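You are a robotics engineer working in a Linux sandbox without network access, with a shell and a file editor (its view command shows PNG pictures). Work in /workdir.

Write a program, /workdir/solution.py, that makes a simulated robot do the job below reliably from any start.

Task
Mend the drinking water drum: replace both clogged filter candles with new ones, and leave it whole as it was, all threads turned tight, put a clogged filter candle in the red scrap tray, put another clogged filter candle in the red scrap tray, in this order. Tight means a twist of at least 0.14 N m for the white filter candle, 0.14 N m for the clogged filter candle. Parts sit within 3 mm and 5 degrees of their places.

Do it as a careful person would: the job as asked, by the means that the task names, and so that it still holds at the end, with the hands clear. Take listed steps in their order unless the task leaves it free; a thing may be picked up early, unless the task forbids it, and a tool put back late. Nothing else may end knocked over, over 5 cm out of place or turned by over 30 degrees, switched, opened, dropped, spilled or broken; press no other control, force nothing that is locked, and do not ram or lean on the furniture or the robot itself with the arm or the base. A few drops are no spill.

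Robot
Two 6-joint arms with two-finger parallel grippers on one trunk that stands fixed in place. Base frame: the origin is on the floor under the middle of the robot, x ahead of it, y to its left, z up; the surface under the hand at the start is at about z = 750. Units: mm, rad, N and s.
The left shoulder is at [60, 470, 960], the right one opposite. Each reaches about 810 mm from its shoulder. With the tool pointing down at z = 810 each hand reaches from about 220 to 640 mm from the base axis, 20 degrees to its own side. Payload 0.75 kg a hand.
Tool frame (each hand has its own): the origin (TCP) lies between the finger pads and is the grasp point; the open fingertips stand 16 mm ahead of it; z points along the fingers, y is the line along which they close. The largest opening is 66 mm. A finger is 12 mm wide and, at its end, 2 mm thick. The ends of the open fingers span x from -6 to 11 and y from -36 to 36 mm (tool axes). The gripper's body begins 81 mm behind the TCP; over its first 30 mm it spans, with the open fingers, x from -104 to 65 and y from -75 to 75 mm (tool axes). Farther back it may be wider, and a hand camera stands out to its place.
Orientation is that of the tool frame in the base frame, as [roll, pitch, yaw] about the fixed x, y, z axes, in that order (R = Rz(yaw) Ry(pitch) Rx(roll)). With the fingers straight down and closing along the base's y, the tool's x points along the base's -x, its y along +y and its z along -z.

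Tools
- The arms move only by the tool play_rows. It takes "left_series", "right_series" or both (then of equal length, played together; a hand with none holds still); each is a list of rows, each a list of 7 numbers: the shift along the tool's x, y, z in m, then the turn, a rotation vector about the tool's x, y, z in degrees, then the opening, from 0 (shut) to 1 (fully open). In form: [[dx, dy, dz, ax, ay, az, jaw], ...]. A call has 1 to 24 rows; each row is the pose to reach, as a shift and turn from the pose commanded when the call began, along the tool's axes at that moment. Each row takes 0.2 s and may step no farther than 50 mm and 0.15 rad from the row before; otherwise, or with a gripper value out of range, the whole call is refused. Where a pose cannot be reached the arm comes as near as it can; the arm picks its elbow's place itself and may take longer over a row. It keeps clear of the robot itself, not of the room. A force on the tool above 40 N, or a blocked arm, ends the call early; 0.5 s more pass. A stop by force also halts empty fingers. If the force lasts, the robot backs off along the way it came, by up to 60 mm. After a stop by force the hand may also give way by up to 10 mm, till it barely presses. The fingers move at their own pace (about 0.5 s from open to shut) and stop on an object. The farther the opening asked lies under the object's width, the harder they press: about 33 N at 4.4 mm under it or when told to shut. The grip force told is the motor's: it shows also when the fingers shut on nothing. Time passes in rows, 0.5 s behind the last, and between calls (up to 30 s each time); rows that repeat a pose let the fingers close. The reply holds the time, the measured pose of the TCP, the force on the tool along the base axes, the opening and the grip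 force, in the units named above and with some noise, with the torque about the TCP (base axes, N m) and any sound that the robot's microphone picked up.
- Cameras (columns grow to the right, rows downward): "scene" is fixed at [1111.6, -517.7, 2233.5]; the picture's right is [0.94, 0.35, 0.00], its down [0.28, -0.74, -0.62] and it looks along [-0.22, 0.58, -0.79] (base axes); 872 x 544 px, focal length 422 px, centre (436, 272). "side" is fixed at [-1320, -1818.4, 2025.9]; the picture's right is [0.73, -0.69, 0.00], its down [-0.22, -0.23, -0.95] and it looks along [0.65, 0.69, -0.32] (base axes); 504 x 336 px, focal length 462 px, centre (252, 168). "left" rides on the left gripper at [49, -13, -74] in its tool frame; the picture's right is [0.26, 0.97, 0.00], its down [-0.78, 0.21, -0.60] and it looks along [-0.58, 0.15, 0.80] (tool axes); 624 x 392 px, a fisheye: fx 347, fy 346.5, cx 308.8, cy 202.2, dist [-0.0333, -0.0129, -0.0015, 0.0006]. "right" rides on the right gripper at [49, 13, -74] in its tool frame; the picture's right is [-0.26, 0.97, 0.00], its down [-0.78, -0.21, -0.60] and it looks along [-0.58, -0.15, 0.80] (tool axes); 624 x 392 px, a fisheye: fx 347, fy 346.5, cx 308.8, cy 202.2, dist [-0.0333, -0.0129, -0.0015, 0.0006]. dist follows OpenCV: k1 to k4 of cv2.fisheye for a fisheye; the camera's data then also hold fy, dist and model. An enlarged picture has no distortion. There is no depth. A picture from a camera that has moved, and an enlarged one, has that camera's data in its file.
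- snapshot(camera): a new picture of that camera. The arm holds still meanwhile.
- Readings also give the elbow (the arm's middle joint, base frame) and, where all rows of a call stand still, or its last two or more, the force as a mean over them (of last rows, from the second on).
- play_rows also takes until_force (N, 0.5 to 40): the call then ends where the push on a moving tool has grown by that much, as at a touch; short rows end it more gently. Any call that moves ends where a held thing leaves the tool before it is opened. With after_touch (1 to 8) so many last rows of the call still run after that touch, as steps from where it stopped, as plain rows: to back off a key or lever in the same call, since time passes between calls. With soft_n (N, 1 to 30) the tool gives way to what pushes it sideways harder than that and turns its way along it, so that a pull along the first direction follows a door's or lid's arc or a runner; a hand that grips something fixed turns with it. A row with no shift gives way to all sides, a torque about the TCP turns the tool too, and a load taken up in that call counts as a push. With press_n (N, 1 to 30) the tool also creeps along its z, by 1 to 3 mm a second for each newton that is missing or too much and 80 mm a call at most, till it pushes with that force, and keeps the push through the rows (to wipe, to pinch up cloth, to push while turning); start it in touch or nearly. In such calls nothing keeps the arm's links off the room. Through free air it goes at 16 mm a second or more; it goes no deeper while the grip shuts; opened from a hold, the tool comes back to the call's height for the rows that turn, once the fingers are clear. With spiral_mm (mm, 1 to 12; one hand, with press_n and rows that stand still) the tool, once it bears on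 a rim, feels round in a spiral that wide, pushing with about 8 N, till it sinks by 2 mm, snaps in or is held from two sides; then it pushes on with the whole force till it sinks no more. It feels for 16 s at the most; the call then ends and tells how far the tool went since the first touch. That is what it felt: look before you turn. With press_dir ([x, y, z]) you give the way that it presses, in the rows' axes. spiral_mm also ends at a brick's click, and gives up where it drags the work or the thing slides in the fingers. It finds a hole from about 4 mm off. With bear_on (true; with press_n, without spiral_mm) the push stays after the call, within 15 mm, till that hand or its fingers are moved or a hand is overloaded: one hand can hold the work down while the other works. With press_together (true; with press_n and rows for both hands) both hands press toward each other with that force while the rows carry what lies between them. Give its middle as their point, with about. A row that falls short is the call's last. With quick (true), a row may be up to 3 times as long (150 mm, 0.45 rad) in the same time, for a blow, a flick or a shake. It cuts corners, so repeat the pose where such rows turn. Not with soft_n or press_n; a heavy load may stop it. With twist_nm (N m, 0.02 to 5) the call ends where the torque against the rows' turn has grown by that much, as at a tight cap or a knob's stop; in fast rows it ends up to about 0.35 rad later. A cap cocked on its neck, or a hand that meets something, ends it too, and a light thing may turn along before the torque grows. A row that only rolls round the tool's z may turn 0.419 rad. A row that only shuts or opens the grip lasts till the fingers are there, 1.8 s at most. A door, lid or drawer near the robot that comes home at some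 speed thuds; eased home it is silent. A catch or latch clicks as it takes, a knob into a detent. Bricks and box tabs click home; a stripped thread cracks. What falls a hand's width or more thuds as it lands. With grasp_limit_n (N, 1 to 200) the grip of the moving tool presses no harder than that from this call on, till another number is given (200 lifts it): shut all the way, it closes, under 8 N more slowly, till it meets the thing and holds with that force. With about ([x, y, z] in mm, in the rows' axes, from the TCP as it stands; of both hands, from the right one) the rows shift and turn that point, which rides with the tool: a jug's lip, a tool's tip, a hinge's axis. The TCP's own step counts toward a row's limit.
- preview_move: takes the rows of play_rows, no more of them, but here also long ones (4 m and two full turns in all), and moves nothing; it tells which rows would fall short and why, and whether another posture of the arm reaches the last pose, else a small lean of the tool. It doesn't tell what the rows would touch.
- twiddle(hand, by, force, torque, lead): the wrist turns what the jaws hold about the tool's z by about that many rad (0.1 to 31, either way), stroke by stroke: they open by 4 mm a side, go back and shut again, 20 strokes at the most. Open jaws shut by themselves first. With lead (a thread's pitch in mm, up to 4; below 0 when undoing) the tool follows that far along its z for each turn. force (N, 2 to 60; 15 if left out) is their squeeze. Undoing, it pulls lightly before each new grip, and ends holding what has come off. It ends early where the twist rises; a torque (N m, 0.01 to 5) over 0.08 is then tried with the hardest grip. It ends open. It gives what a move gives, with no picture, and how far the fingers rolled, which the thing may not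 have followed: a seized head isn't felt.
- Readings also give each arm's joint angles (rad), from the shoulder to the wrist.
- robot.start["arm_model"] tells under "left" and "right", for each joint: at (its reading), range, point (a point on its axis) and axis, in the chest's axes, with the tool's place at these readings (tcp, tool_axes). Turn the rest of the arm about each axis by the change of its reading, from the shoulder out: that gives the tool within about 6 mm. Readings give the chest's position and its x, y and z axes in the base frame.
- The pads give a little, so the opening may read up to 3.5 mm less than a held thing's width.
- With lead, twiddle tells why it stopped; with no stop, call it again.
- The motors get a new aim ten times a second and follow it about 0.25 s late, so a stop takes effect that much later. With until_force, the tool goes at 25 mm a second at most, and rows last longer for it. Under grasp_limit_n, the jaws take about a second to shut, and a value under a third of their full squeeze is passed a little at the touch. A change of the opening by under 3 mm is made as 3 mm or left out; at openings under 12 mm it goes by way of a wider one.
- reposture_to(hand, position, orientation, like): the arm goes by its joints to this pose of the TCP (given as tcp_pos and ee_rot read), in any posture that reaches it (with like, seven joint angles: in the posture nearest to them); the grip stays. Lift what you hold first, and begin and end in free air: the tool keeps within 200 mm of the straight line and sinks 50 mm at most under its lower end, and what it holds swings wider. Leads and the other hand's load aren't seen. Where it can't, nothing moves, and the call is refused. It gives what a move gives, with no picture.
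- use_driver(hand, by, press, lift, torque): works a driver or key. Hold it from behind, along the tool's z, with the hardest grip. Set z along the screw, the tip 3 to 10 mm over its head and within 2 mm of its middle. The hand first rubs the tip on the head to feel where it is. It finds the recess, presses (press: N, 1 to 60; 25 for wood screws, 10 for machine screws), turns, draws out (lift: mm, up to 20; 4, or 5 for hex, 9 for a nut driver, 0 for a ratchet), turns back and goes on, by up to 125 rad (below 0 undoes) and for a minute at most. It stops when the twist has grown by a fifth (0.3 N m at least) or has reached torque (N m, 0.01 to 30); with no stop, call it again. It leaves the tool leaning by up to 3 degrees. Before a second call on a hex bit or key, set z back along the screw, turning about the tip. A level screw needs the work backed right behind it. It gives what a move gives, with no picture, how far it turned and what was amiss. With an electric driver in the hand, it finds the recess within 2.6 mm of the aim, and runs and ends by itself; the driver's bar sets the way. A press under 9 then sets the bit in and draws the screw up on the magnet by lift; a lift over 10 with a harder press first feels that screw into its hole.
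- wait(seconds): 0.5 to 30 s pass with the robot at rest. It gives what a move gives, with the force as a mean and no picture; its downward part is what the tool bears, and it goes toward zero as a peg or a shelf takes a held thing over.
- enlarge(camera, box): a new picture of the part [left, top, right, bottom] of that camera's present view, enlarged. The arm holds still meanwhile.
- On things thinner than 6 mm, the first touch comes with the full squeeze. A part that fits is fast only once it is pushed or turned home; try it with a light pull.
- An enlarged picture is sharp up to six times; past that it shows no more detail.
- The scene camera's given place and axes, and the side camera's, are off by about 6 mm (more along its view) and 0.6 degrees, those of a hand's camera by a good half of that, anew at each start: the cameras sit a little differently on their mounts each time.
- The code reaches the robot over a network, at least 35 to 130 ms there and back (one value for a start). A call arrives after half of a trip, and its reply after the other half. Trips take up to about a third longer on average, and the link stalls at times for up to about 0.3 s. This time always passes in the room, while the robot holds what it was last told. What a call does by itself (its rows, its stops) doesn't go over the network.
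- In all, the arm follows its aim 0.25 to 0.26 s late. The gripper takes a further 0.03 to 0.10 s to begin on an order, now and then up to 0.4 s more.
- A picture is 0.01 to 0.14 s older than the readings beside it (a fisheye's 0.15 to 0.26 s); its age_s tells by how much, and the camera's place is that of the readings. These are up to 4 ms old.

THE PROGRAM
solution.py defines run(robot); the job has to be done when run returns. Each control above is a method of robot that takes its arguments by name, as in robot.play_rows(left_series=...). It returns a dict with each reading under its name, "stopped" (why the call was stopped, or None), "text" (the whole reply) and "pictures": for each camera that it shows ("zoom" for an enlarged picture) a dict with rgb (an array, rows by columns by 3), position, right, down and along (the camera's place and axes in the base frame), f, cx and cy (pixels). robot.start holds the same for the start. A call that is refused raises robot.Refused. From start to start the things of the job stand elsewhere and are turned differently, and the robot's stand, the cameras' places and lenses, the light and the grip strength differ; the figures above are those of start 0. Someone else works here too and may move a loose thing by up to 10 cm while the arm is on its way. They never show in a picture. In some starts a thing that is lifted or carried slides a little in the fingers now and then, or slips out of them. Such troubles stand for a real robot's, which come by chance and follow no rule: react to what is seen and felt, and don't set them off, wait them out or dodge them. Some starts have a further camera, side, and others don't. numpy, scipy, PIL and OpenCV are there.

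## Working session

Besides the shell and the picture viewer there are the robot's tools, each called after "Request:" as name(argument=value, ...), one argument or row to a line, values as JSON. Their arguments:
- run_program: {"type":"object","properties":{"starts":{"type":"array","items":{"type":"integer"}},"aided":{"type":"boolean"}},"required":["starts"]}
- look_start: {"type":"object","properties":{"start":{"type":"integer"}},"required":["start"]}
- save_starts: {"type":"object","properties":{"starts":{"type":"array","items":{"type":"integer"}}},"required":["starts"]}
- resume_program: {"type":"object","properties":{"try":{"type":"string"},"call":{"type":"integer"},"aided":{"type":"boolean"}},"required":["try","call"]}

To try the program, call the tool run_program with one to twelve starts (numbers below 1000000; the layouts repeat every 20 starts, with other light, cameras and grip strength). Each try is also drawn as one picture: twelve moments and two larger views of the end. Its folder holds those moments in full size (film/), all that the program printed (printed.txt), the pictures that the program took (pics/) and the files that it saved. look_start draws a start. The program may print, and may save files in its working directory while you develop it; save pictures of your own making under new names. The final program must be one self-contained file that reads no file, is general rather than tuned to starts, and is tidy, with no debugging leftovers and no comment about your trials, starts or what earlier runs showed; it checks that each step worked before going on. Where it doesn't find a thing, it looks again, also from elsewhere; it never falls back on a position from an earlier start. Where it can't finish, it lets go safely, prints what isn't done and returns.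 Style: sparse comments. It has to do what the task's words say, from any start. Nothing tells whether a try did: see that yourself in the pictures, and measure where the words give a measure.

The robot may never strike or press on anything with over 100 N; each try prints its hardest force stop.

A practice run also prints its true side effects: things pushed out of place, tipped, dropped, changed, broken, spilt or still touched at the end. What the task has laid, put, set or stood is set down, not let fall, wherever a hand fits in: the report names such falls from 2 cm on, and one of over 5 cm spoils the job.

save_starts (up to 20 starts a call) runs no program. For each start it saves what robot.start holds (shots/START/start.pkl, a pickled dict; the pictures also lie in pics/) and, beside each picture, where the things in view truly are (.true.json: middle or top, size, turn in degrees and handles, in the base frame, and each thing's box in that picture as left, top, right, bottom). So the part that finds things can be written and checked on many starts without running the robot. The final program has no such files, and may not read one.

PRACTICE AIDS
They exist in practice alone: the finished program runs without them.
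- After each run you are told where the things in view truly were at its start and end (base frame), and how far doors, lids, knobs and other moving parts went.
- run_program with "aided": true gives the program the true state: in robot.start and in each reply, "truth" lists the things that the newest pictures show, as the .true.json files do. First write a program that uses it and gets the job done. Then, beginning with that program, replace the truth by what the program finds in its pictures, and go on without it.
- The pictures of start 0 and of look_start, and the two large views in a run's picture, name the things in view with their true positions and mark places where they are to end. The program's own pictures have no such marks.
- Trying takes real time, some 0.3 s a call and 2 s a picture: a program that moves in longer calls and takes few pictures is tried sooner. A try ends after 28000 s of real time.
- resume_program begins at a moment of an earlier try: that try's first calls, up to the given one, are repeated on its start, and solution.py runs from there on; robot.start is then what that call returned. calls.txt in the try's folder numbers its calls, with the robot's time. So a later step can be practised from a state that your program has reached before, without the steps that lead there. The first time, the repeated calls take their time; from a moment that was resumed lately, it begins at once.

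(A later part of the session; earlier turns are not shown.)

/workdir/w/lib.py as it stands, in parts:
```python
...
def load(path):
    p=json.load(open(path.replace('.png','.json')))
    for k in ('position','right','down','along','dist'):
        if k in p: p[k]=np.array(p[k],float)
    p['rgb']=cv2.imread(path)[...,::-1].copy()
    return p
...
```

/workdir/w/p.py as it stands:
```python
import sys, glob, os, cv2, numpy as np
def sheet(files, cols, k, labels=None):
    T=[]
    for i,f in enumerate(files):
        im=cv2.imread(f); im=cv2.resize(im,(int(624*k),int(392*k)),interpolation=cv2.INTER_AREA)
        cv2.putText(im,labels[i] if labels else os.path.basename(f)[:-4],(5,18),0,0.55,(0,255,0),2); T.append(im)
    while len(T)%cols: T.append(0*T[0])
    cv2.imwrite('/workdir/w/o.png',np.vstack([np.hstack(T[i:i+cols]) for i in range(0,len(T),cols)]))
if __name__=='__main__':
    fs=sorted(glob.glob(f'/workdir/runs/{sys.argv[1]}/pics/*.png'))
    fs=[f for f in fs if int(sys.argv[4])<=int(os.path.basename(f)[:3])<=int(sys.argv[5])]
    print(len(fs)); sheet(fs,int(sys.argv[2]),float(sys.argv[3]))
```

View /workdir/w/o.png

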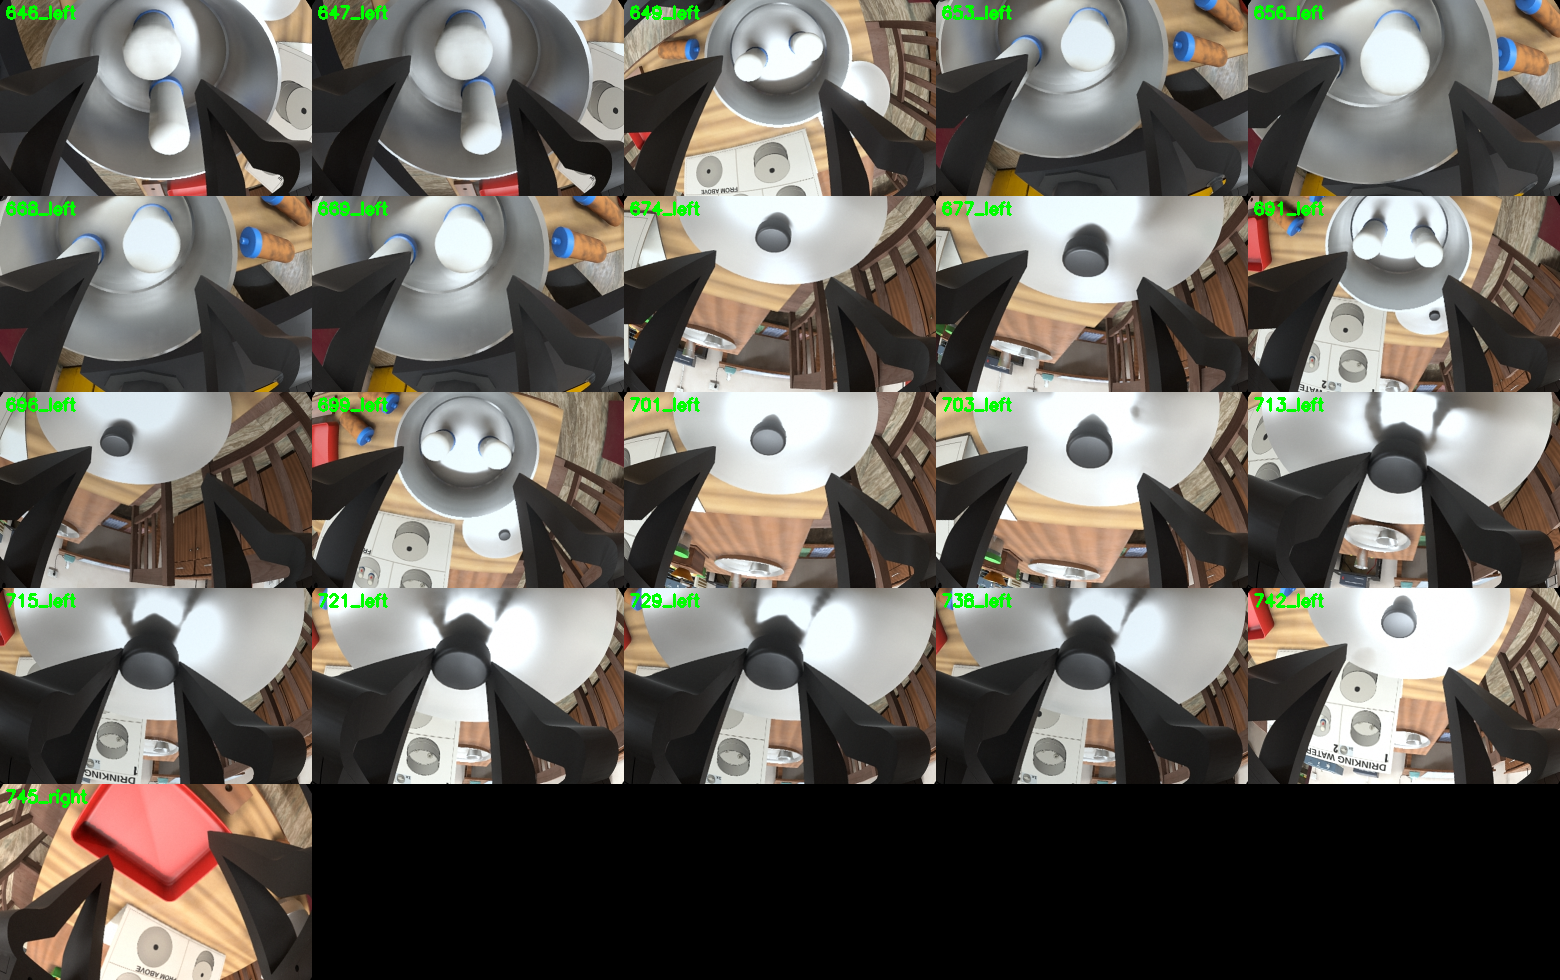

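```bash
cd /workdir && cat > w/p2.py <<'EOF'
import sys, glob, os, json, numpy as np
from p import sheet
files, labels = [], []
for d in sorted(glob.glob(f'/workdir/runs/{sys.argv[1]}_start*')):
    fs = sorted(glob.glob(d + '/pics/*_left.png'))
    import cv2
    # last left picture that shows two white candles' blue collars inside the drum: take by position from the end
    def blue(f):
        h = cv2.cvtColor(cv2.imread(f), cv2.COLOR_BGR2HSV)
        return ((h[..., 0] > 95) & (h[..., 0] < 115) & (h[..., 1] > 120) & (h[..., 2] > 80))[:250, 120:500].sum()
    cand = [f for f in fs[-22:] if blue(f) > 60]
    files += [cand[-1], fs[-1]]; labels += [d[-3:] + ' ' + os.path.basename(cand[-1])[:3], d[-3:] + ' last']
sheet(files, 4, 0.62, labels)
EOF
cd w && python3 p2.py 032; cat ../src/arm.py
```

```text
class Arm:
    """One arm, moved by its true joint angles: the readings, their offsets and the gears' slack."""

    SLACK = rad([0.1, 0, 0, 0.26, 0, 0.7])
    # Likely errors of the joints' zeros, of the camera's place and turn on the hand, and of the arm's stand.
    ERROR = np.r_[rad([1.5, 0.8, 1.2, 3.2, 2, 2.4]), np.full(3, 2.5), np.full(3, rad(0.3)), 3, 3, 1]
    # How far each joint comes to rest from its command, after rising and after falling.
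    LAG = rad([[-0.25, 0.2, -0.3, -0.15, -0.15, -0.4], [0.25, 2.0, 0.8, 0.15, 0.3, 0.4]])
    STIFFNESS = 210.0
    PACE = np.array([0.06, 0.06, 0.06, 0.1, 0.1, 0.1])
    FINGER = np.array([(7, -1, 17), (-7, -1, 17), (7, 4, 17), (-7, 4, 17), (14, 34, -25), (18, 45, -50),
                       (-16, -1, -60), (16, 2, -60), (20, 60, -70), (-16, -1, -81)])

    def __init__(self, room, side):
        self.room, self.robot, self.side = room, room.robot, side
        start = self.robot.start
        self.chain = Chain(start, side)
        self.error, self.slack, self.lag = np.zeros(15), np.zeros(6), self.LAG.copy()
        self.jaw, self.held, self.hold, self.sunk, self.anchored = 1.0, None, None, False, False
        self.raw = self.command = np.array(start[side + '_joint angles'])[self.chain.live]
        self.mount = inv(self.chain.fk(self.raw)) @ camera_pose(start['pictures'][side])
        self.read(start)

    def note(self, raw):
        self.slack, self.raw = np.clip(self.slack + self.raw - raw, -self.SLACK, self.SLACK), raw

    def read(self, reply):
        self.note(np.array(reply[self.side + '_joint angles'])[self.chain.live])
        self.width = reply[self.side + '_gripper_width']
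        self.twist = np.dot(reply[self.side + '_ft_torque'], self.chain.fk(self.raw)[:3, 2])

    def camera(self, joints, error):
        return shifted(self.chain.fk(joints + error[:6]) @ nudged(self.mount, error[6:12]), (error - self.error)[12:])

    def correct(self, error):
        self.chain.shoulder = self.chain.shoulder + (error - self.error)[12:]
        self.error = error

    def view(self, picture, T):
        """A picture as taken with the tool at a pose."""
        fingers = [apply(T, (self.FINGER + self.width / 2 * Y) * (1, s, 1)) for s in (1, -1)]
        others = self.room.placed()
        if self.held:
            self.held.T = T @ self.hold
        return View(picture, T @ nudged(self.mount, self.error[6:12]), fingers, others)

    def look(self):
        picture = self.robot.snapshot(camera=self.side)['pictures'][self.side]
        told = self.chain.ik(shifted(camera_pose(picture) @ inv(self.mount), self.error[12:]))
        if told is not None and abs(told - self.raw).max() < 0.02:
            self.note(told)
        view = self.view(picture, self.T)
        view.arm, view.joints = self, self.raw + self.slack
        return view

    def hidden(self, thing, T):
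        """The share of a thing's outline that would be out of sight with the tool at a pose."""
        view = self.view(self.robot.start['pictures'][self.side], T)
        return 1 - len(view.outline(thing, thing.T)[0]) / (len(view.outline(thing, thing.T, whole=True)[0]) + 1)

    def aim(self, point, distance, axes):
        """The tool's pose for a look at a point along the z of some axes, clear of the fingers."""
        camera = backed(pose(point, axes), distance) @ pose(R=rot(np.pi / 2 * Z) @ rot(rad(-14) * X))
        return camera @ inv(self.mount)

    @property
    def offset(self):
        return self.error[:6]

    @property
    def q(self):
        return self.raw + self.offset + self.slack

    @property
    def T(self):
        return self.chain.fk(self.q)

    def azimuth(self, p):
        return bearing(p - self.chain.shoulder)

    def solve(self, T, margin=0.0):
        """The posture for a pose, or None."""
        q = self.chain.ik(T)
        low, high = self.chain.limits + self.offset
        return q if q is not None and (q > low + margin).all() and (q < high - margin).all() else None

    def line(self, goal, step, q=None):
        """Postures along the straight way to a pose, or None."""
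        path = [self.q if q is None else q]
        start = self.chain.fk(path[0])
        d = gap(start, goal)
        n = int(max(1, np.ceil(norm(d[:3]) / step), np.ceil(norm(d[3:]) / 0.12)))
        for k in range(1, n + 1):
            path.append(self.solve(nudged(start, d * k / n)))
            if path[-1] is None or abs(path[-1] - path[-2]).max() > 1.2:
                return None
        return path[1:]

    def play(self, commands, touch=False, **options):
        """Plays joint commands as rows; tells whether they ran to their end."""
        fine = [self.command]
        for q in np.clip(commands, *(self.chain.limits + [[0.01], [-0.01]])):
            last = fine[-1]
            d, change = gap(self.chain.fk(last), self.chain.fk(q)), abs(q - last)
            turn = change[5] / 0.41 if change[:5].max() < 1e-9 else max(change[5], norm(d[3:])) / 0.14
            n = int(np.ceil(max(1, norm(d[:3]) / 45, turn)))
            fine += [last + (q - last) * k / n for k in range(1, n + 1)]
        for i in range(1, len(fine), 24):
            base, rows, turn = inv(self.chain.fk(self.command)), [], np.zeros(3)
            for q in fine[i:i + 24]:
                D = base @ self.chain.fk(q)
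                v = rotvec(D)
                turn = min((v + k * 2 * np.pi * unit(v) for k in (0, -1, 1)), key=lambda w: norm(w - turn))
                rows.append([*map(float, D[:3, 3] / 1000), *map(float, np.degrees(turn)), self.jaw])
            try:
                reply = self.robot.play_rows(**{self.side + '_series': rows}, **options)
            except self.robot.Refused as refusal:
                raise Trouble(f'a move of the {self.side} arm was refused') from refusal
            if not self.ended(reply, q, touch):
                return False
        return True

    def ended(self, reply, command, touch=False):
        """Takes in the reply to a move; a stop that was not looked for is trouble."""
        for arm in self.room.arms:
            arm.read(reply)
        self.command, stopped = command, reply['stopped'] or 'out of reach' in reply['text']
        if stopped:
            self.command, self.anchored = self.raw, False
        self.room.check_loads()
        if stopped and not touch:
            raise Trouble(f'the {self.side} arm was stopped')
        return not stopped

    def follow(self, path, touch=False):
        """Follows postures, each joint led by its slack and by what its friction holds it back."""
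        first, last, way = self.raw, self.q, np.zeros(6)
        commands = [self.command]
        for q in path:
            moves = abs(q - last) > 0.0011
            way, last = np.where(moves, np.sign(q - last), way), np.where(moves, q, last)
            commands.append(np.where(way != 0, self.led(last, way), commands[-1]))
        self.play(commands[1:] + commands[-1:], touch)
        if not touch:
            self.learn(first, way)

    def led(self, q, way):
        return q - self.offset + way * self.SLACK - np.where(way > 0, *self.lag)

    def learn(self, first, way):
        lag = self.raw - self.command
        for j in np.flatnonzero(way):
            side = int(way[j] < 0)
            stirred = (self.raw[j] - first[j]) * way[j] > 0.001
            self.lag[side, j] = np.clip(lag[j] if stirred else lag[j] - way[j] * 0.001, -0.04, 0.07)
            self.lag[1 - side, j] = (min if side else max)(self.lag[1 - side, j], self.lag[side, j])

    def move(self, goal, step=25.0, within=None, touch=False, point=(0, 0, 0)):
        """Goes straight to a pose, and corrects till a point of the tool is within so many mm."""
        for _ in range(6 if within else 1):
            if within and norm(apply(self.T, point) - apply(goal, point)) < within:
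                if norm(gap(self.T, goal)[3:]) < 0.015 + within * 0.005:
                    break
            path = self.line(goal, step)
            if path is None:
                raise Trouble(f'the {self.side} hand cannot reach its goal')
            self.follow(path, touch)

    def anchor(self):
        """Rows count from the last command, which a stop leaves unknown: gives a new one in full."""
        command = self.raw - self.lag.mean(0)
        T, like = self.chain.fk(command), np.zeros(7)
        like[self.chain.live] = command
        with contextlib.suppress(self.robot.Refused):
            reply = self.robot.reposture_to(
                hand=self.side, position=(T[:3, 3] - self.error[12:]).tolist(), like=like.tolist(),
                orientation=Rotation.from_matrix(T[:3, :3]).as_euler('xyz').tolist())
            self.anchored = True
            self.ended(reply, command)

    def sweep(self, q):
        """Goes to a posture by its joints, starting and ending gently."""
        if not self.anchored:
            self.anchor()
        n = int(np.max(abs(q - self.q) / self.PACE)) + 3
        self.follow(self.q + np.outer(np.sin(np.linspace(0, np.pi / 2, n + 1)[1:]) ** 2, q - self.q))

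    def grip(self, jaw):
        self.jaw = jaw
        self.play([self.command] * 2, touch=True)

    def roll(self, angle, step=0.41, **options):
        """Rolls the wrist to a reading."""
        angles = np.linspace(self.command[5], angle, int(abs(angle - self.command[5]) / step) + 2)[1:]
        return self.play([np.r_[self.command[:5], a] for a in angles], **options)

    def press(self, force):
        """Leans down on what the hand holds; with no force, lets shoulder and elbow rest."""
        elbow, _, tool = self.chain.frames(self.q)
        command = self.command.copy()
        for j, joint in ((1, self.chain.shoulder), (2, elbow[:3, 3])):
            lever = (tool[:3, 3] - joint) @ heading(self.azimuth(tool[:3, 3])) / 1000
            lead = force * lever / self.STIFFNESS - self.lag[0, j] if force else -self.lag[:, j].mean()
            command[j] = self.raw[j] + lead
        self.play([command] * 2, touch=True)

    def balls(self, q, loaded=True):
        """Balls that cover the forearm, the hand and its load: centres and radii."""
        elbow, wrist, tool = self.chain.frames(q)
        half = (self.width if self.held else 66) / 2
        finger = (2, 1, 11, 5), (0, 3, -3, 9), (0, 6, -25, 15), (0, 8, -55, 24)
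        hand = [(x, s * (half + y), z, r) for s in (1, -1) for x, y, z, r in finger]
        hand += [(0, y, -100, 27) for y in (-55, -20, 20, 55)]
        hand += [(0, 0, -145, 32), (*self.mount[:3, 3], 13), (-82, 0, -103, 28), (-45, 0, -120, 22)]
        if self.held and loaded:
            hand += list(np.c_[apply(self.hold, self.held.BALLS[:, :3]), self.held.BALLS[:, 3]])
        hand = np.array(hand, float)
        forearm = np.linspace(wrist[:3, 3], elbow[:3, 3], 6)
        return np.vstack([apply(tool, hand[:, :3]), forearm]), np.r_[hand[:, 3], np.full(6, 38)]

    def shape(self, jaw):
        """The hand more closely than the balls give it: points of its fingers, rail, camera, housing and wrist."""
        finger = wedge((-4, 9, 0, 3, 16), (-27, 28, 0, 19, -52), 7) + 33 * jaw * Y
        return np.vstack([finger, finger * (1, -1, 1), wedge((-19, 19, -76, 76, -75), (-19, 19, -76, 76, -102)),
                          wedge((46, 56, -6, 6, -72), (19, 65, -11, 11, -85)) + self.mount[1, 3] * Y,
                          wedge((-104, -25, -20, 20, -95), (-114, -25, -23, 23, -120)),
                          wedge((-25, 25, -20, 20, -125), (-28, 28, -28, 28, -160))])

    def distance(self, points, q, loaded):
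        centres, radii = self.balls(q, loaded)
        return (norm(points[:, None] - centres, axis=2) - radii).min(1)
```

View /workdir/w/o.png

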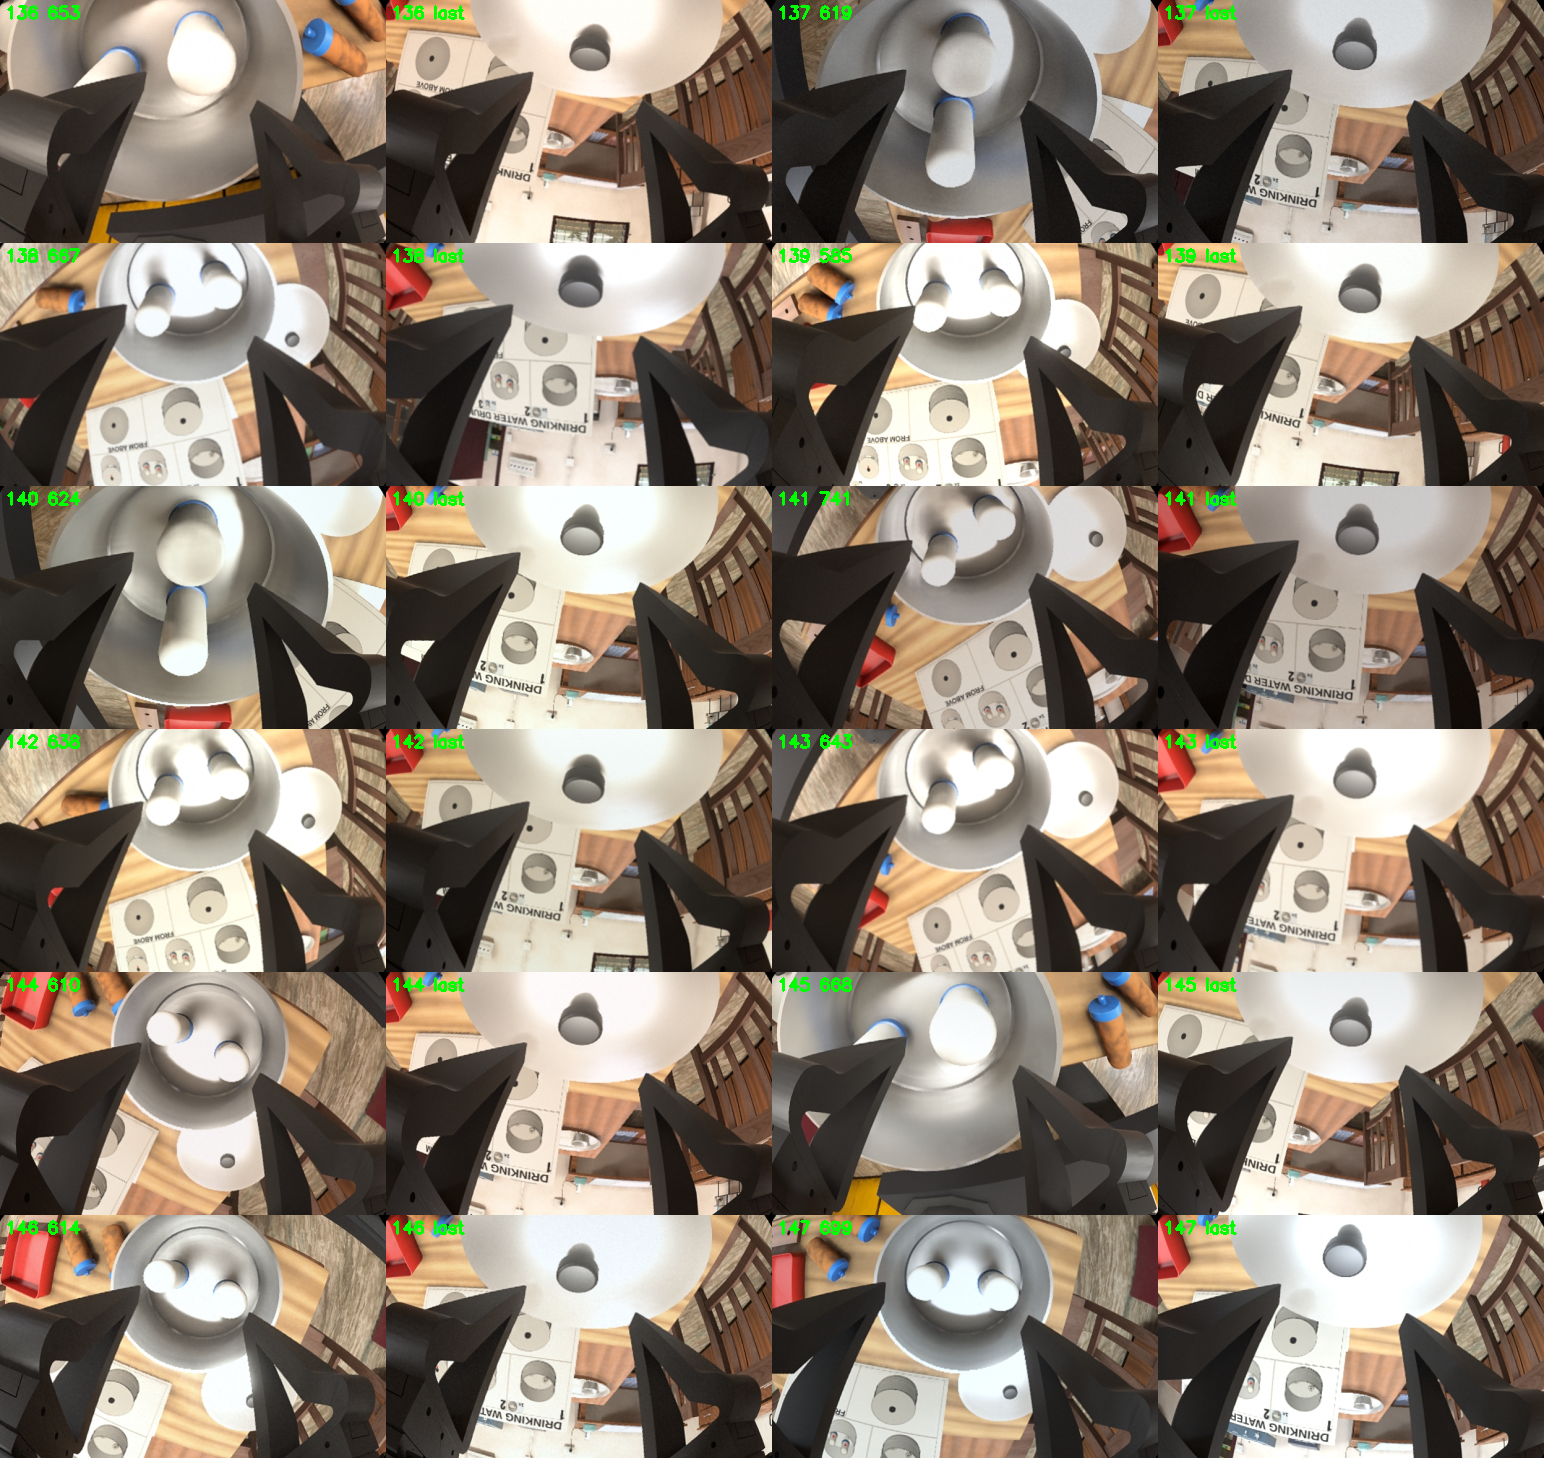

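```bash
cd /workdir && python3 w/p.py 032_start147 3 0.85 649 703; python3 - <<'EOF'
import json,glob,numpy as np
for n in ('674','677','691','696','699','701','703','713'):
    j=json.load(open(f'/workdir/runs/032_start147/pics/{n}_left.json'))
    print(n, np.round(j['position'],1), np.round(j['along'],3))
EOF
sed -n '/def carry_lid/,/def bring_near/p' src/job.py
```

```text
12
674 [512.6 490.8 919.9] [ 0.857  0.215 -0.469]
677 [527.3 491.4 883.7] [ 0.858  0.191 -0.476]
691 [ 325.9  336.3 1158.4] [ 0.62   0.101 -0.778]
696 [519.8 467.  919.6] [ 0.786  0.395 -0.475]
699 [ 384.5  342.4 1173.7] [ 0.409  0.055 -0.911]
701 [553.8 501.2 931.7] [ 0.798 -0.02  -0.602]
703 [566.5 493.6 897.2] [ 0.811 -0.038 -0.584]
713 [ 575.6  495.7 1050.9] [ 0.804 -0.014 -0.594]
    def carry_lid(self, places):
        """Takes the lid by its knob, brings it over the best of some (cost, pose), and returns that pose."""
        arm, lid, options = self.left, self.lid, []

        def high(T, grip):
            return shifted(T, (BOARD + self.drum.HEIGHT + 32 - T[2, 3]) * Z) @ grip

        if arm.held:
            self.placed()
            grips = [(0, inv(arm.hold))]
        else:
            lid.T, grips = lid.resting(), []
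            knob = apply(lid.T, 37 * Z)
            for lean, swing in itertools.product((16, 24, 32, 40), (0, -0.25, 0.25)):
                grasp = backed(pose(knob, downward(arm.azimuth(knob) + swing, rad(lean))), 9)
                grips.append((abs(lean - 24) / 20 + abs(swing), inv(lid.T) @ grasp))
        for (cost, place), (extra, grip) in itertools.product(places, grips):
            taking = [] if arm.held else self.approach(lid.T @ grip, 75, 35)
            options.append((cost + extra, taking + [high(lid.T, grip), high(place, grip), place @ grip]))
        q, poses = self.choose(arm, options, [lid])
        place = poses[-1] @ (arm.hold if arm.held else inv(poses[2]) @ lid.T)
        if not arm.held:
            self.close_on(arm, lid, q, poses)
            self.hold(arm, lid)
        arm.move(high(lid.T, inv(arm.hold)), step=15, within=6)
        self.see(arm, lid)
        arm.move(high(place, inv(arm.hold)))
        self.see(arm, lid)
        return place

    def open_drum(self):
        arm, lid = self.left, self.lid
        if lid.lost:
            self.seek(lid)
        if arm.held or lid.p[2] > BOARD + 75:
            if self.home is None and not arm.held:
                self.drum.T = pose((*lid.middle[:2], BOARD), self.drum.T[:3, :3])
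            places = []
            for x, y in itertools.product(range(30, 391, 20), range(230, 671, 20)):
                place = pose(apply(self.board, (x, y, 0)), lid.resting()[:3, :3])
                column = np.vstack([apply(place, lid.BALLS[:, :3] + z * Z) for z in (0, 40, 150)])
                away = norm(place[:3, 3] - self.drum.p)
                if 248 < away < 300 and self.distances(column, [lid]).min() > 28:
                    places.append((away / 30 + 3 * (y < 450), place))
            place = self.carry_lid(places)
            self.lower(arm, place)
            self.release(arm)
            lid.T = place
            self.see(arm, lid)

    def find_sockets(self):
        """Sees how the drum is turned; socket 0 becomes the farther one."""
        drum = self.drum
        self.seek(drum, distance=260)
        if drum.T[:3, 0] @ (drum.p - self.left.chain.shoulder) > 0:
            drum.T = drum.T @ pose(R=rot(np.pi * Z))
        self.home = drum.resting()
        self.closed = inv(self.home) @ pose((*self.home[:2, 3], self.lid.LEVELS[1]), self.lid.resting()[:3, :3])

    def find_drum(self):
        """Seeks the drum anew; where someone has moved it, that is its place from now on."""
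        if self.left.held:
            self.fetch(self.right, self.left.held)
        before = self.drum.resting()
        self.seek(self.drum, distance=260)
        shift = gap(before, self.drum.resting())[:3]
        if norm(shift) > 30:
            self.home = shifted(self.home, shift)

    def astray(self, goal, shift, turn):
        off = gap(self.drum.resting(), goal)
        return norm(off[:3]) > shift or abs(off[5]) > turn

    def slide(self, goal):
        """Slides the drum over the board by one of its candles, which may ease that one's thread."""
        arm, drum, options = self.left, self.drum, []
        handles = [(candle, seat) for candle, seat in drum.parts() if candle.undone < candle.THREAD - 6]
        if not handles:
            return
        if arm.held:
            self.fetch(self.right, arm.held)
        drum.T = drum.resting()
        for (candle, seat), lean in itertools.product(handles, rad([0, 12, 24])):
            p = apply(drum.T @ seat, self.TOP[:3, 3])
            grasp = pose(p, downward(arm.azimuth(p), lean))
            if arm.chain.stretch(goal @ inv(drum.T) @ grasp) > 6:
                cost = 20 if candle.undone > 1 else 5 * (candle.new and not candle.undone)
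                options.append((cost + 3 * lean, self.approach(grasp)))
        self.close_on(arm, drum, *self.choose(arm, options))
        candle = min(handles, key=lambda part: norm(gap(drum.T @ part[1], arm.T)[:2]))[0]
        candle.undone = max(candle.undone, 0.5 * candle.new)
        arm.move(goal @ inv(drum.resting()) @ arm.T, step=4, within=2.5)
        drum.T = goal
        self.release(arm)
        self.see(arm, drum, spread=self.TURNED)

    def bring_near(self, k):
```

View /workdir/w/o.png

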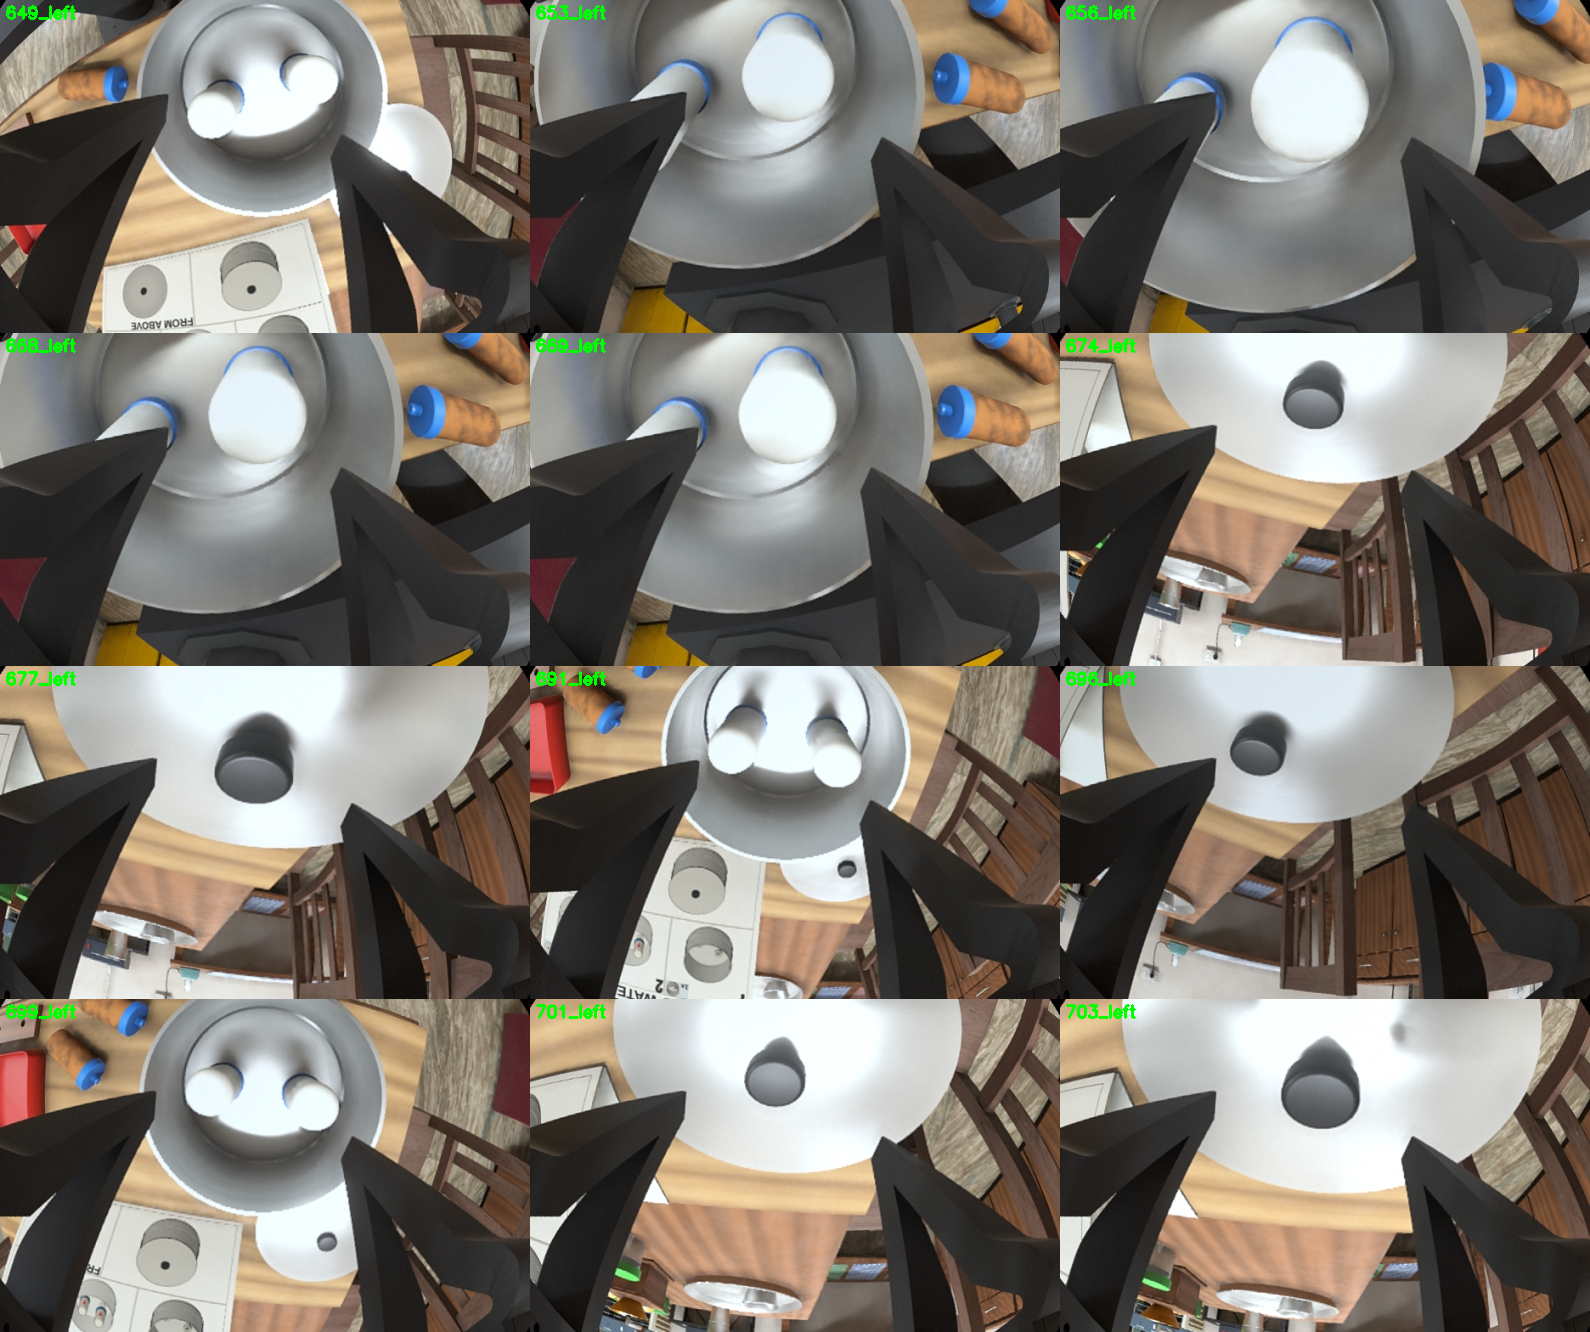

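```bash
cd /workdir && cat src/kin.py src/things.py
```

```text
"""Replaces the two clogged filter candles of a water drum, and puts them in the scrap tray.

Things are found by fitting their outlines to the pictures of the hand cameras. The left hand works on the drum,
the right one at the candle holder and the tray. Poses are 4 x 4 matrices in the base frame, in mm and rad.
"""
import contextlib
import itertools

import cv2
import numpy as np
from scipy.ndimage import gaussian_filter1d
from scipy.spatial.transform import Rotation

X, Y, Z = np.eye(3)
norm = np.linalg.norm
rad = np.radians


class Trouble(Exception):
    pass


class OutOfReach(Trouble):
    pass


def unit(v):
    v = np.asarray(v, float)
    return v / (norm(v, axis=-1, keepdims=True) + 1e-12)


def rot(v):
    return cv2.Rodrigues(np.asarray(v, float))[0]


def rotvec(R):
    return Rotation.from_matrix(R[:3, :3]).as_rotvec()


def pose(p=(0, 0, 0), R=np.eye(3)):
    T = np.eye(4)
    T[:3, :3], T[:3, 3] = R, p
    return T


def inv(T):
    return pose(-T[:3, :3].T @ T[:3, 3], T[:3, :3].T)


def apply(T, points):
    return np.asarray(points, float) @ T[:3, :3].T + T[:3, 3]


def gap(A, B):
    """Shift and turn that take pose A to pose B, in base axes."""
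    return np.r_[B[:3, 3] - A[:3, 3], rotvec(B[:3, :3] @ A[:3, :3].T)]


def nudged(T, d):
    return pose(T[:3, 3] + d[:3], rot(d[3:]) @ T[:3, :3])


def shifted(T, d):
    return pose(T[:3, 3] + d, T[:3, :3])


def backed(T, distance):
    return shifted(T, -distance * T[:3, 2])


def heading(angle):
    return np.array([np.cos(angle), np.sin(angle), 0.0])


def bearing(v):
    return np.arctan2(v[1], v[0])


def downward(azimuth, lean=0.0, roll=0.0):
    """Axes with z down, leant out toward the azimuth; at roll 0, x lies on the near side."""
    return rot(azimuth * Z) @ rot((np.pi - lean) * Y) @ rot(roll * Z)


def search(cost, low, high, dice):
    """Some of the cheapest points within bounds, by a random search that narrows."""
    best = sorted(dice.uniform(low, high, (2500, len(low))), key=cost)[:12]
    for spread in (8, 5, 3, 2):
        tries = np.clip(dice.normal(best, spread, (12, *np.shape(best))), low, high)
        best = sorted([*best, *np.vstack(tries)], key=cost)[:12]
    return best


class Chain:
    """An arm's kinematics: waist, shoulder, elbow and a wrist whose three axes meet."""

    def __init__(self, start, side):
        model = start['arm_model'][side]
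        self.live = [i for i, a in enumerate(model['axis']) if norm(a) > 0.5]
        self.limits = np.array(model['range'])[self.live].T
        upright, axes, points = np.eye(4), [], []
        for i in self.live:
            axis, point = unit(model['axis'][i]), np.array(model['point'][i])
            axes.append(upright[:3, :3] @ axis)
            points.append(apply(upright, point))
            turn = rot(-model['at'][i] * axis)
            upright = upright @ pose(point - turn @ point, turn)
        self.sign = np.sign(np.sum(axes, axis=1))
        self.shoulder = points[1] + start['chest position']
        upper = points[2] - points[1]
        self.crank = np.arctan2(upper[0], upper[2])
        self.links = norm(upper), norm(points[4] - points[2]), norm(apply(upright, model['tcp']) - points[4])

    def frames(self, q):
        """Poses of the elbow, the wrist and the tool."""
        a = q * self.sign
        R = rot(a[0] * Z) @ rot((a[1] + self.crank) * Y)
        elbow = pose(self.shoulder + self.links[0] * R[:, 2], R @ rot((a[2] - self.crank) * Y))
        wrist = elbow @ pose(self.links[1] * Z, rot(a[3] * Z) @ rot(a[4] * Y))
        return elbow, wrist, wrist @ pose(self.links[2] * Z, rot(a[5] * Z))

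    def fk(self, q):
        return self.frames(q)[2]

    def stretch(self, T):
        """How many mm the wrist could go farther out."""
        return sum(self.links[:2]) - norm(backed(T, self.links[2])[:3, 3] - self.shoulder)

    def ik(self, T):
        """The posture with the elbow up and the wrist bent down that gives a pose, or None."""
        upper, fore, hand = self.links
        d = backed(T, hand)[:3, 3] - self.shoulder
        span = norm(d)
        if not 100 < span < upper + fore:
            return None
        rise = np.arccos((upper ** 2 + span ** 2 - fore ** 2) / (2 * upper * span))
        bend = np.arccos((span ** 2 - upper ** 2 - fore ** 2) / (2 * upper * fore))
        a = [bearing(d), np.arccos(d[2] / span) - rise - self.crank, bend + self.crank]
        M = (rot(a[0] * Z) @ rot((a[1] + a[2]) * Y)).T @ T[:3, :3]
        a += [bearing(M[:, 2]), np.arccos(np.clip(M[2, 2], -1, 1)), np.arctan2(M[2, 1], -M[2, 0])]
        return self.sign * a


BOARD = 759.0
PLAIN, BLUE, RED, KNOB, RIM = range(5)


def box_distance(points, low, high):
    d = np.maximum(low - points, points - high)
    return norm(np.maximum(d, 0), axis=1) + np.minimum(d.max(1), 0)


def tube_distance(points, inner, outer, height):
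    return box_distance(np.c_[norm(points[:, :2], axis=1), points[:, 2]], (inner or -outer, 0), (outer, height))


def wedge(front, back, layers=2):
    """Layers of points between two rectangles, each given as x from, x to, y from, y to, and z."""
    def span(a, b):
        return np.linspace(a, b, int((b - a) / 8) + 2)

    return np.array([(x, y, z) for *sides, z in np.linspace(front, back, layers)
                     for x in span(*sides[:2]) for y in span(*sides[2:])])


def stroke(points, along, outward, tint):
    """Rows of an outline: a point, the step to the next one, the way outward and the tint inside."""
    return np.c_[points, np.broadcast_to(along, points.shape), np.broadcast_to(outward, points.shape),
                 np.full(len(points), tint)]


def moved(T, outline):
    R = T[:3, :3].T
    return np.c_[apply(T, outline[:, :3]), outline[:, 3:6] @ R, outline[:, 6:9] @ R, outline[:, 9]]


def ring(z, r, tint=PLAIN, slope=(0, 1)):
    angles = np.linspace(0, 2 * np.pi, 240, endpoint=False)
    out = np.c_[np.cos(angles), np.sin(angles), 0 * angles]
    return stroke(r * out + z * Z, np.cross(Z, out) * r * angles[1], slope[0] * Z + slope[1] * out, tint)


def turned(profile, eye, tint=PLAIN):
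    """The outline of a convex turned body with these corners (z, radius), as seen from the eye."""
    corners = np.array([(profile[0][0], 0), *profile, (profile[-1][0], 0)], float)
    normals = unit(np.diff(corners, axis=0)[:, ::-1] * (-1, 1))
    parts = []
    for k, ((z, r), end) in enumerate(zip(corners[1:-1], corners[2:])):
        rim = ring(z, r, tint, normals[k] + normals[k + 1])
        facing = [np.sum(ring(z, r, tint, n)[:, 6:9] * (eye - rim[:, :3]), axis=1) > 0 for n in normals[k:k + 2]]
        parts.append(rim[facing[0] != facing[1]])
        nz, nr = normals[k + 1]
        cosine = (r * nr - nz * (eye[2] - z)) / (nr * norm(eye[:2]) + 1e-9)
        for sign in (1, -1) if abs(cosine) < 1 else ():
            out = heading(bearing(eye) + sign * np.arccos(cosine))
            line = np.linspace(r * out + z * Z, end[1] * out + end[0] * Z, int(norm(end - (z, r))) + 2)
            parts.append(stroke(line[1:], line[1] - line[0], nr * out + nz * Z, tint))
    return np.vstack(parts)


def behind(points, eye, low, high, radius):
    """Which points an upright cylinder hides."""
    d = eye - points
    a, b = np.sort(np.clip((np.array([[low], [high]]) - points[:, 2]) / (d[:, 2] + 1e-9), 0, 1), axis=0)
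    t = np.clip(-np.sum(points[:, :2] * d[:, :2], axis=1) / (np.sum(d[:, :2] ** 2, axis=1) + 1e-9), a, b)
    return (b > a) & (norm(points[:, :2] + t[:, None] * d[:, :2], axis=1) < radius)


def loose(shift, turn, lift=None, spin=None):
    """A spread of so many mm and degrees; along and about the upright they may differ."""
    return np.diag([shift, shift, shift if lift is None else lift, *rad([turn, turn, turn if spin is None else spin])])


class Thing:
    """Its distance, hides and outline work in its own frame T."""

    LEVELS, SPREAD = [BOARD], loose(4, 0.5, 1.5, 2)

    def __init__(self, T):
        self.T, self.lost, self.fallen = T, True, False

    @property
    def p(self):
        return self.T[:3, 3]

    @property
    def middle(self):
        return apply(self.T, self.MIDDLE)

    def hides(self, points, eye):
        return np.zeros(len(points), bool)

    def resting(self):
        """The nearest pose in which it stands level."""
        height = min(self.LEVELS, key=lambda z: abs(z - self.p[2]))
        return pose((*self.middle[:2], height), rot(bearing(self.T[:3, 0]) * Z))

    def guesses(self, view):
        steps = range(-210, 211, 70)
        return [pose((self.p[0] + x, self.p[1] + y, z), self.resting()[:3, :3])
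                for x, y, z in itertools.product(steps, steps, self.LEVELS)]

    def admits(self, fit):
        return True


class Block(Thing):
    def __init__(self, T, low, high):
        self.T, self.lost, self.low, self.high = T, False, low, high

    def distance(self, points):
        return box_distance(points, self.low, self.high)


class Candle(Thing):
    """Its frame lies on its top, with z toward the stem."""

    LENGTH, GRIP, MIDDLE, SPREAD = 127.0, 45.0, 60.0 * Z, loose(3, 2)
    THREAD, PITCH = 8 * np.pi, 1.75
    BODY = [(0.5, 5.0), (2.5, 14.2), (8.4, 20.9), (17.4, 23.5), (101.5, 23.5)]
    COLLAR = [(101.5, 25.9), (114.5, 25.9)]
    CORES = [(2.7, 9, 14.0), (8.6, 18, 20.7), (17.4, 101.5, 23.3), (102, 114, 25.4)]
    BALLS = np.array([(0, 0, 22, 24), (0, 0, 48, 24), (0, 0, 74, 24), (0, 0, 100, 25), (0, 0, 119, 8)])

    def __init__(self, new):
        super().__init__(np.eye(4))
        self.new, self.name = new, 'new candle' if new else 'clogged candle'
        self.undone = 0.0

    @staticmethod
    def at(middle, azimuth, lean):
        return backed(pose(middle, downward(azimuth, lean)), Candle.MIDDLE[2])

    def distance(self, points):
        return tube_distance(points - 15 * Z, 0, 9.5, self.LENGTH - 30) - 15

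    def hides(self, points, eye):
        return np.any([behind(points, eye, *core) for core in self.CORES], axis=0)

    def outline(self, eye):
        body, foot = turned(self.BODY, eye), ring(*self.BODY[-1], BLUE, (-1, -0.01))
        return np.vstack([body[body[:, 2] < 100.5], foot, turned(self.COLLAR, eye, BLUE)])

    def resting(self):
        return self.T

    def guesses(self, view):
        """Poses with the collar at a blue patch: standing or lying, and after a fall also propped up or in the drum."""
        ways = [(24, 0), (24, 90)]
        if self.fallen:
            ways += [(28, 65), (70, 115), (52, 0), (52, 20), (52, 40), (52, 65), (50, 90)]
        drums = [t for t in view.others if isinstance(t, Drum) and not t.lost]
        spots = [(p, lean) for height, lean in ways for p in view.blobs(BLUE, BOARD + height)
                 if all(drum.distance(apply(inv(drum.T), [p]))[0] > 8 for drum in drums)]
        return [self.T] * self.fallen + [backed(pose(p, downward(a, rad(lean))), 108) for p, lean in spots
                                         for a in rad(range(0, 360, 15) if lean else [0])]

    def has_colour(self, view, T):
        colours = view.sample(apply(T, np.outer(range(15, 80, 4), Z))[None])[0][0]
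        red, _, blue = colours[np.argsort(-colours.sum(1))[:6]].mean(0) + 5
        return (np.log(red / blue) < 0.45) == self.new

    def admits(self, fit):
        rivals = [t.T for t in fit.view.others if isinstance(t, Candle) and t is not self and not t.lost]
        rivals += [t.T @ T for t in fit.view.others if isinstance(t, Drum) and not t.lost for _, T in t.parts()]
        collar = apply(fit.T, 108 * Z)
        for T in rivals:
            apart = apply(T, 108 * Z) - collar
            in_line = norm(apart) < 110 and norm(np.cross(apart, unit(collar - fit.view.eye))) < 22
            if in_line or norm(apply(T, self.MIDDLE) - apply(fit.T, self.MIDDLE)) < 35:
                return False
        return (fit.view.arm.held is self or self.has_colour(fit.view, fit.T)) and fit.share(BLUE) > 0.3


class Lid(Thing):
    name = 'lid'
    RADIUS, EDGE, GRIP, MIDDLE, LEVELS = 114.0, 11.2, 31.0, 10.0 * Z, [BOARD, BOARD + 150]
    SPREAD = loose(4, 1.5, 2, 2)
    HANDLE = [(31.9, 15.6), (42.4, 15.6), (43.9, 14.0)]
    BALLS = np.c_[ring(8, RADIUS - 8)[::10, :3], np.full(24, 8)]

    def distance(self, points):
        return np.minimum(tube_distance(points, 0, self.RADIUS, 22), tube_distance(points, 0, 16, 44))

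    def hides(self, points, eye):
        return behind(points, eye, 0, self.EDGE - 1, self.RADIUS - 2) | behind(points, eye, 9, 20, 60)

    def outline(self, eye):
        return np.vstack([ring(self.EDGE, self.RADIUS), turned(self.HANDLE, eye, KNOB)])

    def admits(self, fit):
        return fit.share(KNOB) > 0.4


class Drum(Thing):
    name = 'drum'
    RADIUS, BORE, HEIGHT, FLOOR, GRIP, MIDDLE = 113.3, 108.5, 158.0, 26.0, Candle.GRIP, 158.0 * Z

    def __init__(self, T, candles):
        super().__init__(T)
        self.candles = list(candles)

    def seat(self, k):
        """The pose of the candle in a socket; for an empty one, of a candle that is screwed home."""
        candle = self.candles[k]
        rise = np.clip(candle.undone, 0, candle.THREAD) / (2 * np.pi) * candle.PITCH if candle else 0
        return pose((100 * k - 50, 0, 153.5 + rise), downward(0))

    def parts(self):
        return [(candle, self.seat(k)) for k, candle in enumerate(self.candles) if candle]

    def contains(self, point):
        return norm((point - self.p)[:2]) < self.BORE

    def distance(self, points, wall=RADIUS):
        return np.min([tube_distance(points, self.BORE, wall, self.HEIGHT),
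                       tube_distance(points, 0, self.RADIUS, self.FLOOR),
                       *(candle.distance(apply(inv(T), points)) for candle, T in self.parts())], axis=0)

    def hides(self, points, eye):
        d = eye - points
        mouth = points + d * ((self.HEIGHT - points[:, 2]) / d[:, 2])[:, None]
        inside = norm(points[:, :2], axis=1) < self.BORE - 1
        hidden = np.where(inside, (points[:, 2] < self.HEIGHT) & (norm(mouth[:, :2], axis=1) > self.BORE - 1),
                          behind(points, eye, 0, self.HEIGHT - 0.5, self.RADIUS))
        for candle, T in self.parts():
            hidden |= candle.hides(apply(inv(T), points), apply(inv(T), eye))
        return hidden

    def outline(self, eye):
        candles = [moved(T, candle.outline(apply(inv(T), eye))) for candle, T in self.parts()]
        sockets = [moved(pose(x * X), ring(37, r)) for x in (-50, 50) for r in (6.3, 16)]
        return np.vstack([ring(self.HEIGHT, r, RIM) for r in (self.RADIUS, self.BORE)] + (candles or sockets))

    def guesses(self, view):
        places = view.scan(self, super().guesses(view))[:2]
        alike = len({candle and candle.new for candle in self.candles}) == 1
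        return [T @ pose(R=rot(a * Z)) for T in places for a in rad(np.arange(-84, 90 if alike else 276, 6))]

    def admits(self, fit):
        return all(fit.share(PLAIN) > 0.38 and candle.has_colour(fit.view, fit.T @ T) for candle, T in self.parts())


class Tray(Thing):
    name = 'red scrap tray'
    HALF, HEIGHT, FLOOR, MIDDLE = np.array([84.4, 108.3]), 55.0, 4.0, 55.0 * Z

    def distance(self, points):
        wall = abs(box_distance(points[:, :2], 2 - self.HALF, self.HALF - 2)) - 2
        return box_distance(np.c_[wall, points[:, 2]], (-200, -200), (0, self.HEIGHT))

    def contains(self, point):
        return (abs(apply(inv(self.resting()), point)) < [*(self.HALF - 15), 48]).all()

    def outline(self, eye):
        parts = []
        for out in (X, Y, -X, -Y):
            along, side = np.cross(Z, out), out * np.r_[self.HALF, 0]
            half = abs(along[:2]) @ self.HALF - 22
            height, outward = (3, out - Z) if (eye - side) @ out > 0 else (self.HEIGHT, out + Z)
            parts.append(stroke(side + height * Z + np.outer(np.arange(-half, half), along), along, outward, RED))
        return np.vstack(parts)

    def guesses(self, view):
        spots = view.blobs(RED, BOARD + 30)[:3]
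        return super().guesses(view) + [pose(p - 30 * Z, rot(a * Z)) for p in spots for a in rad(range(-90, 90, 10))]
```

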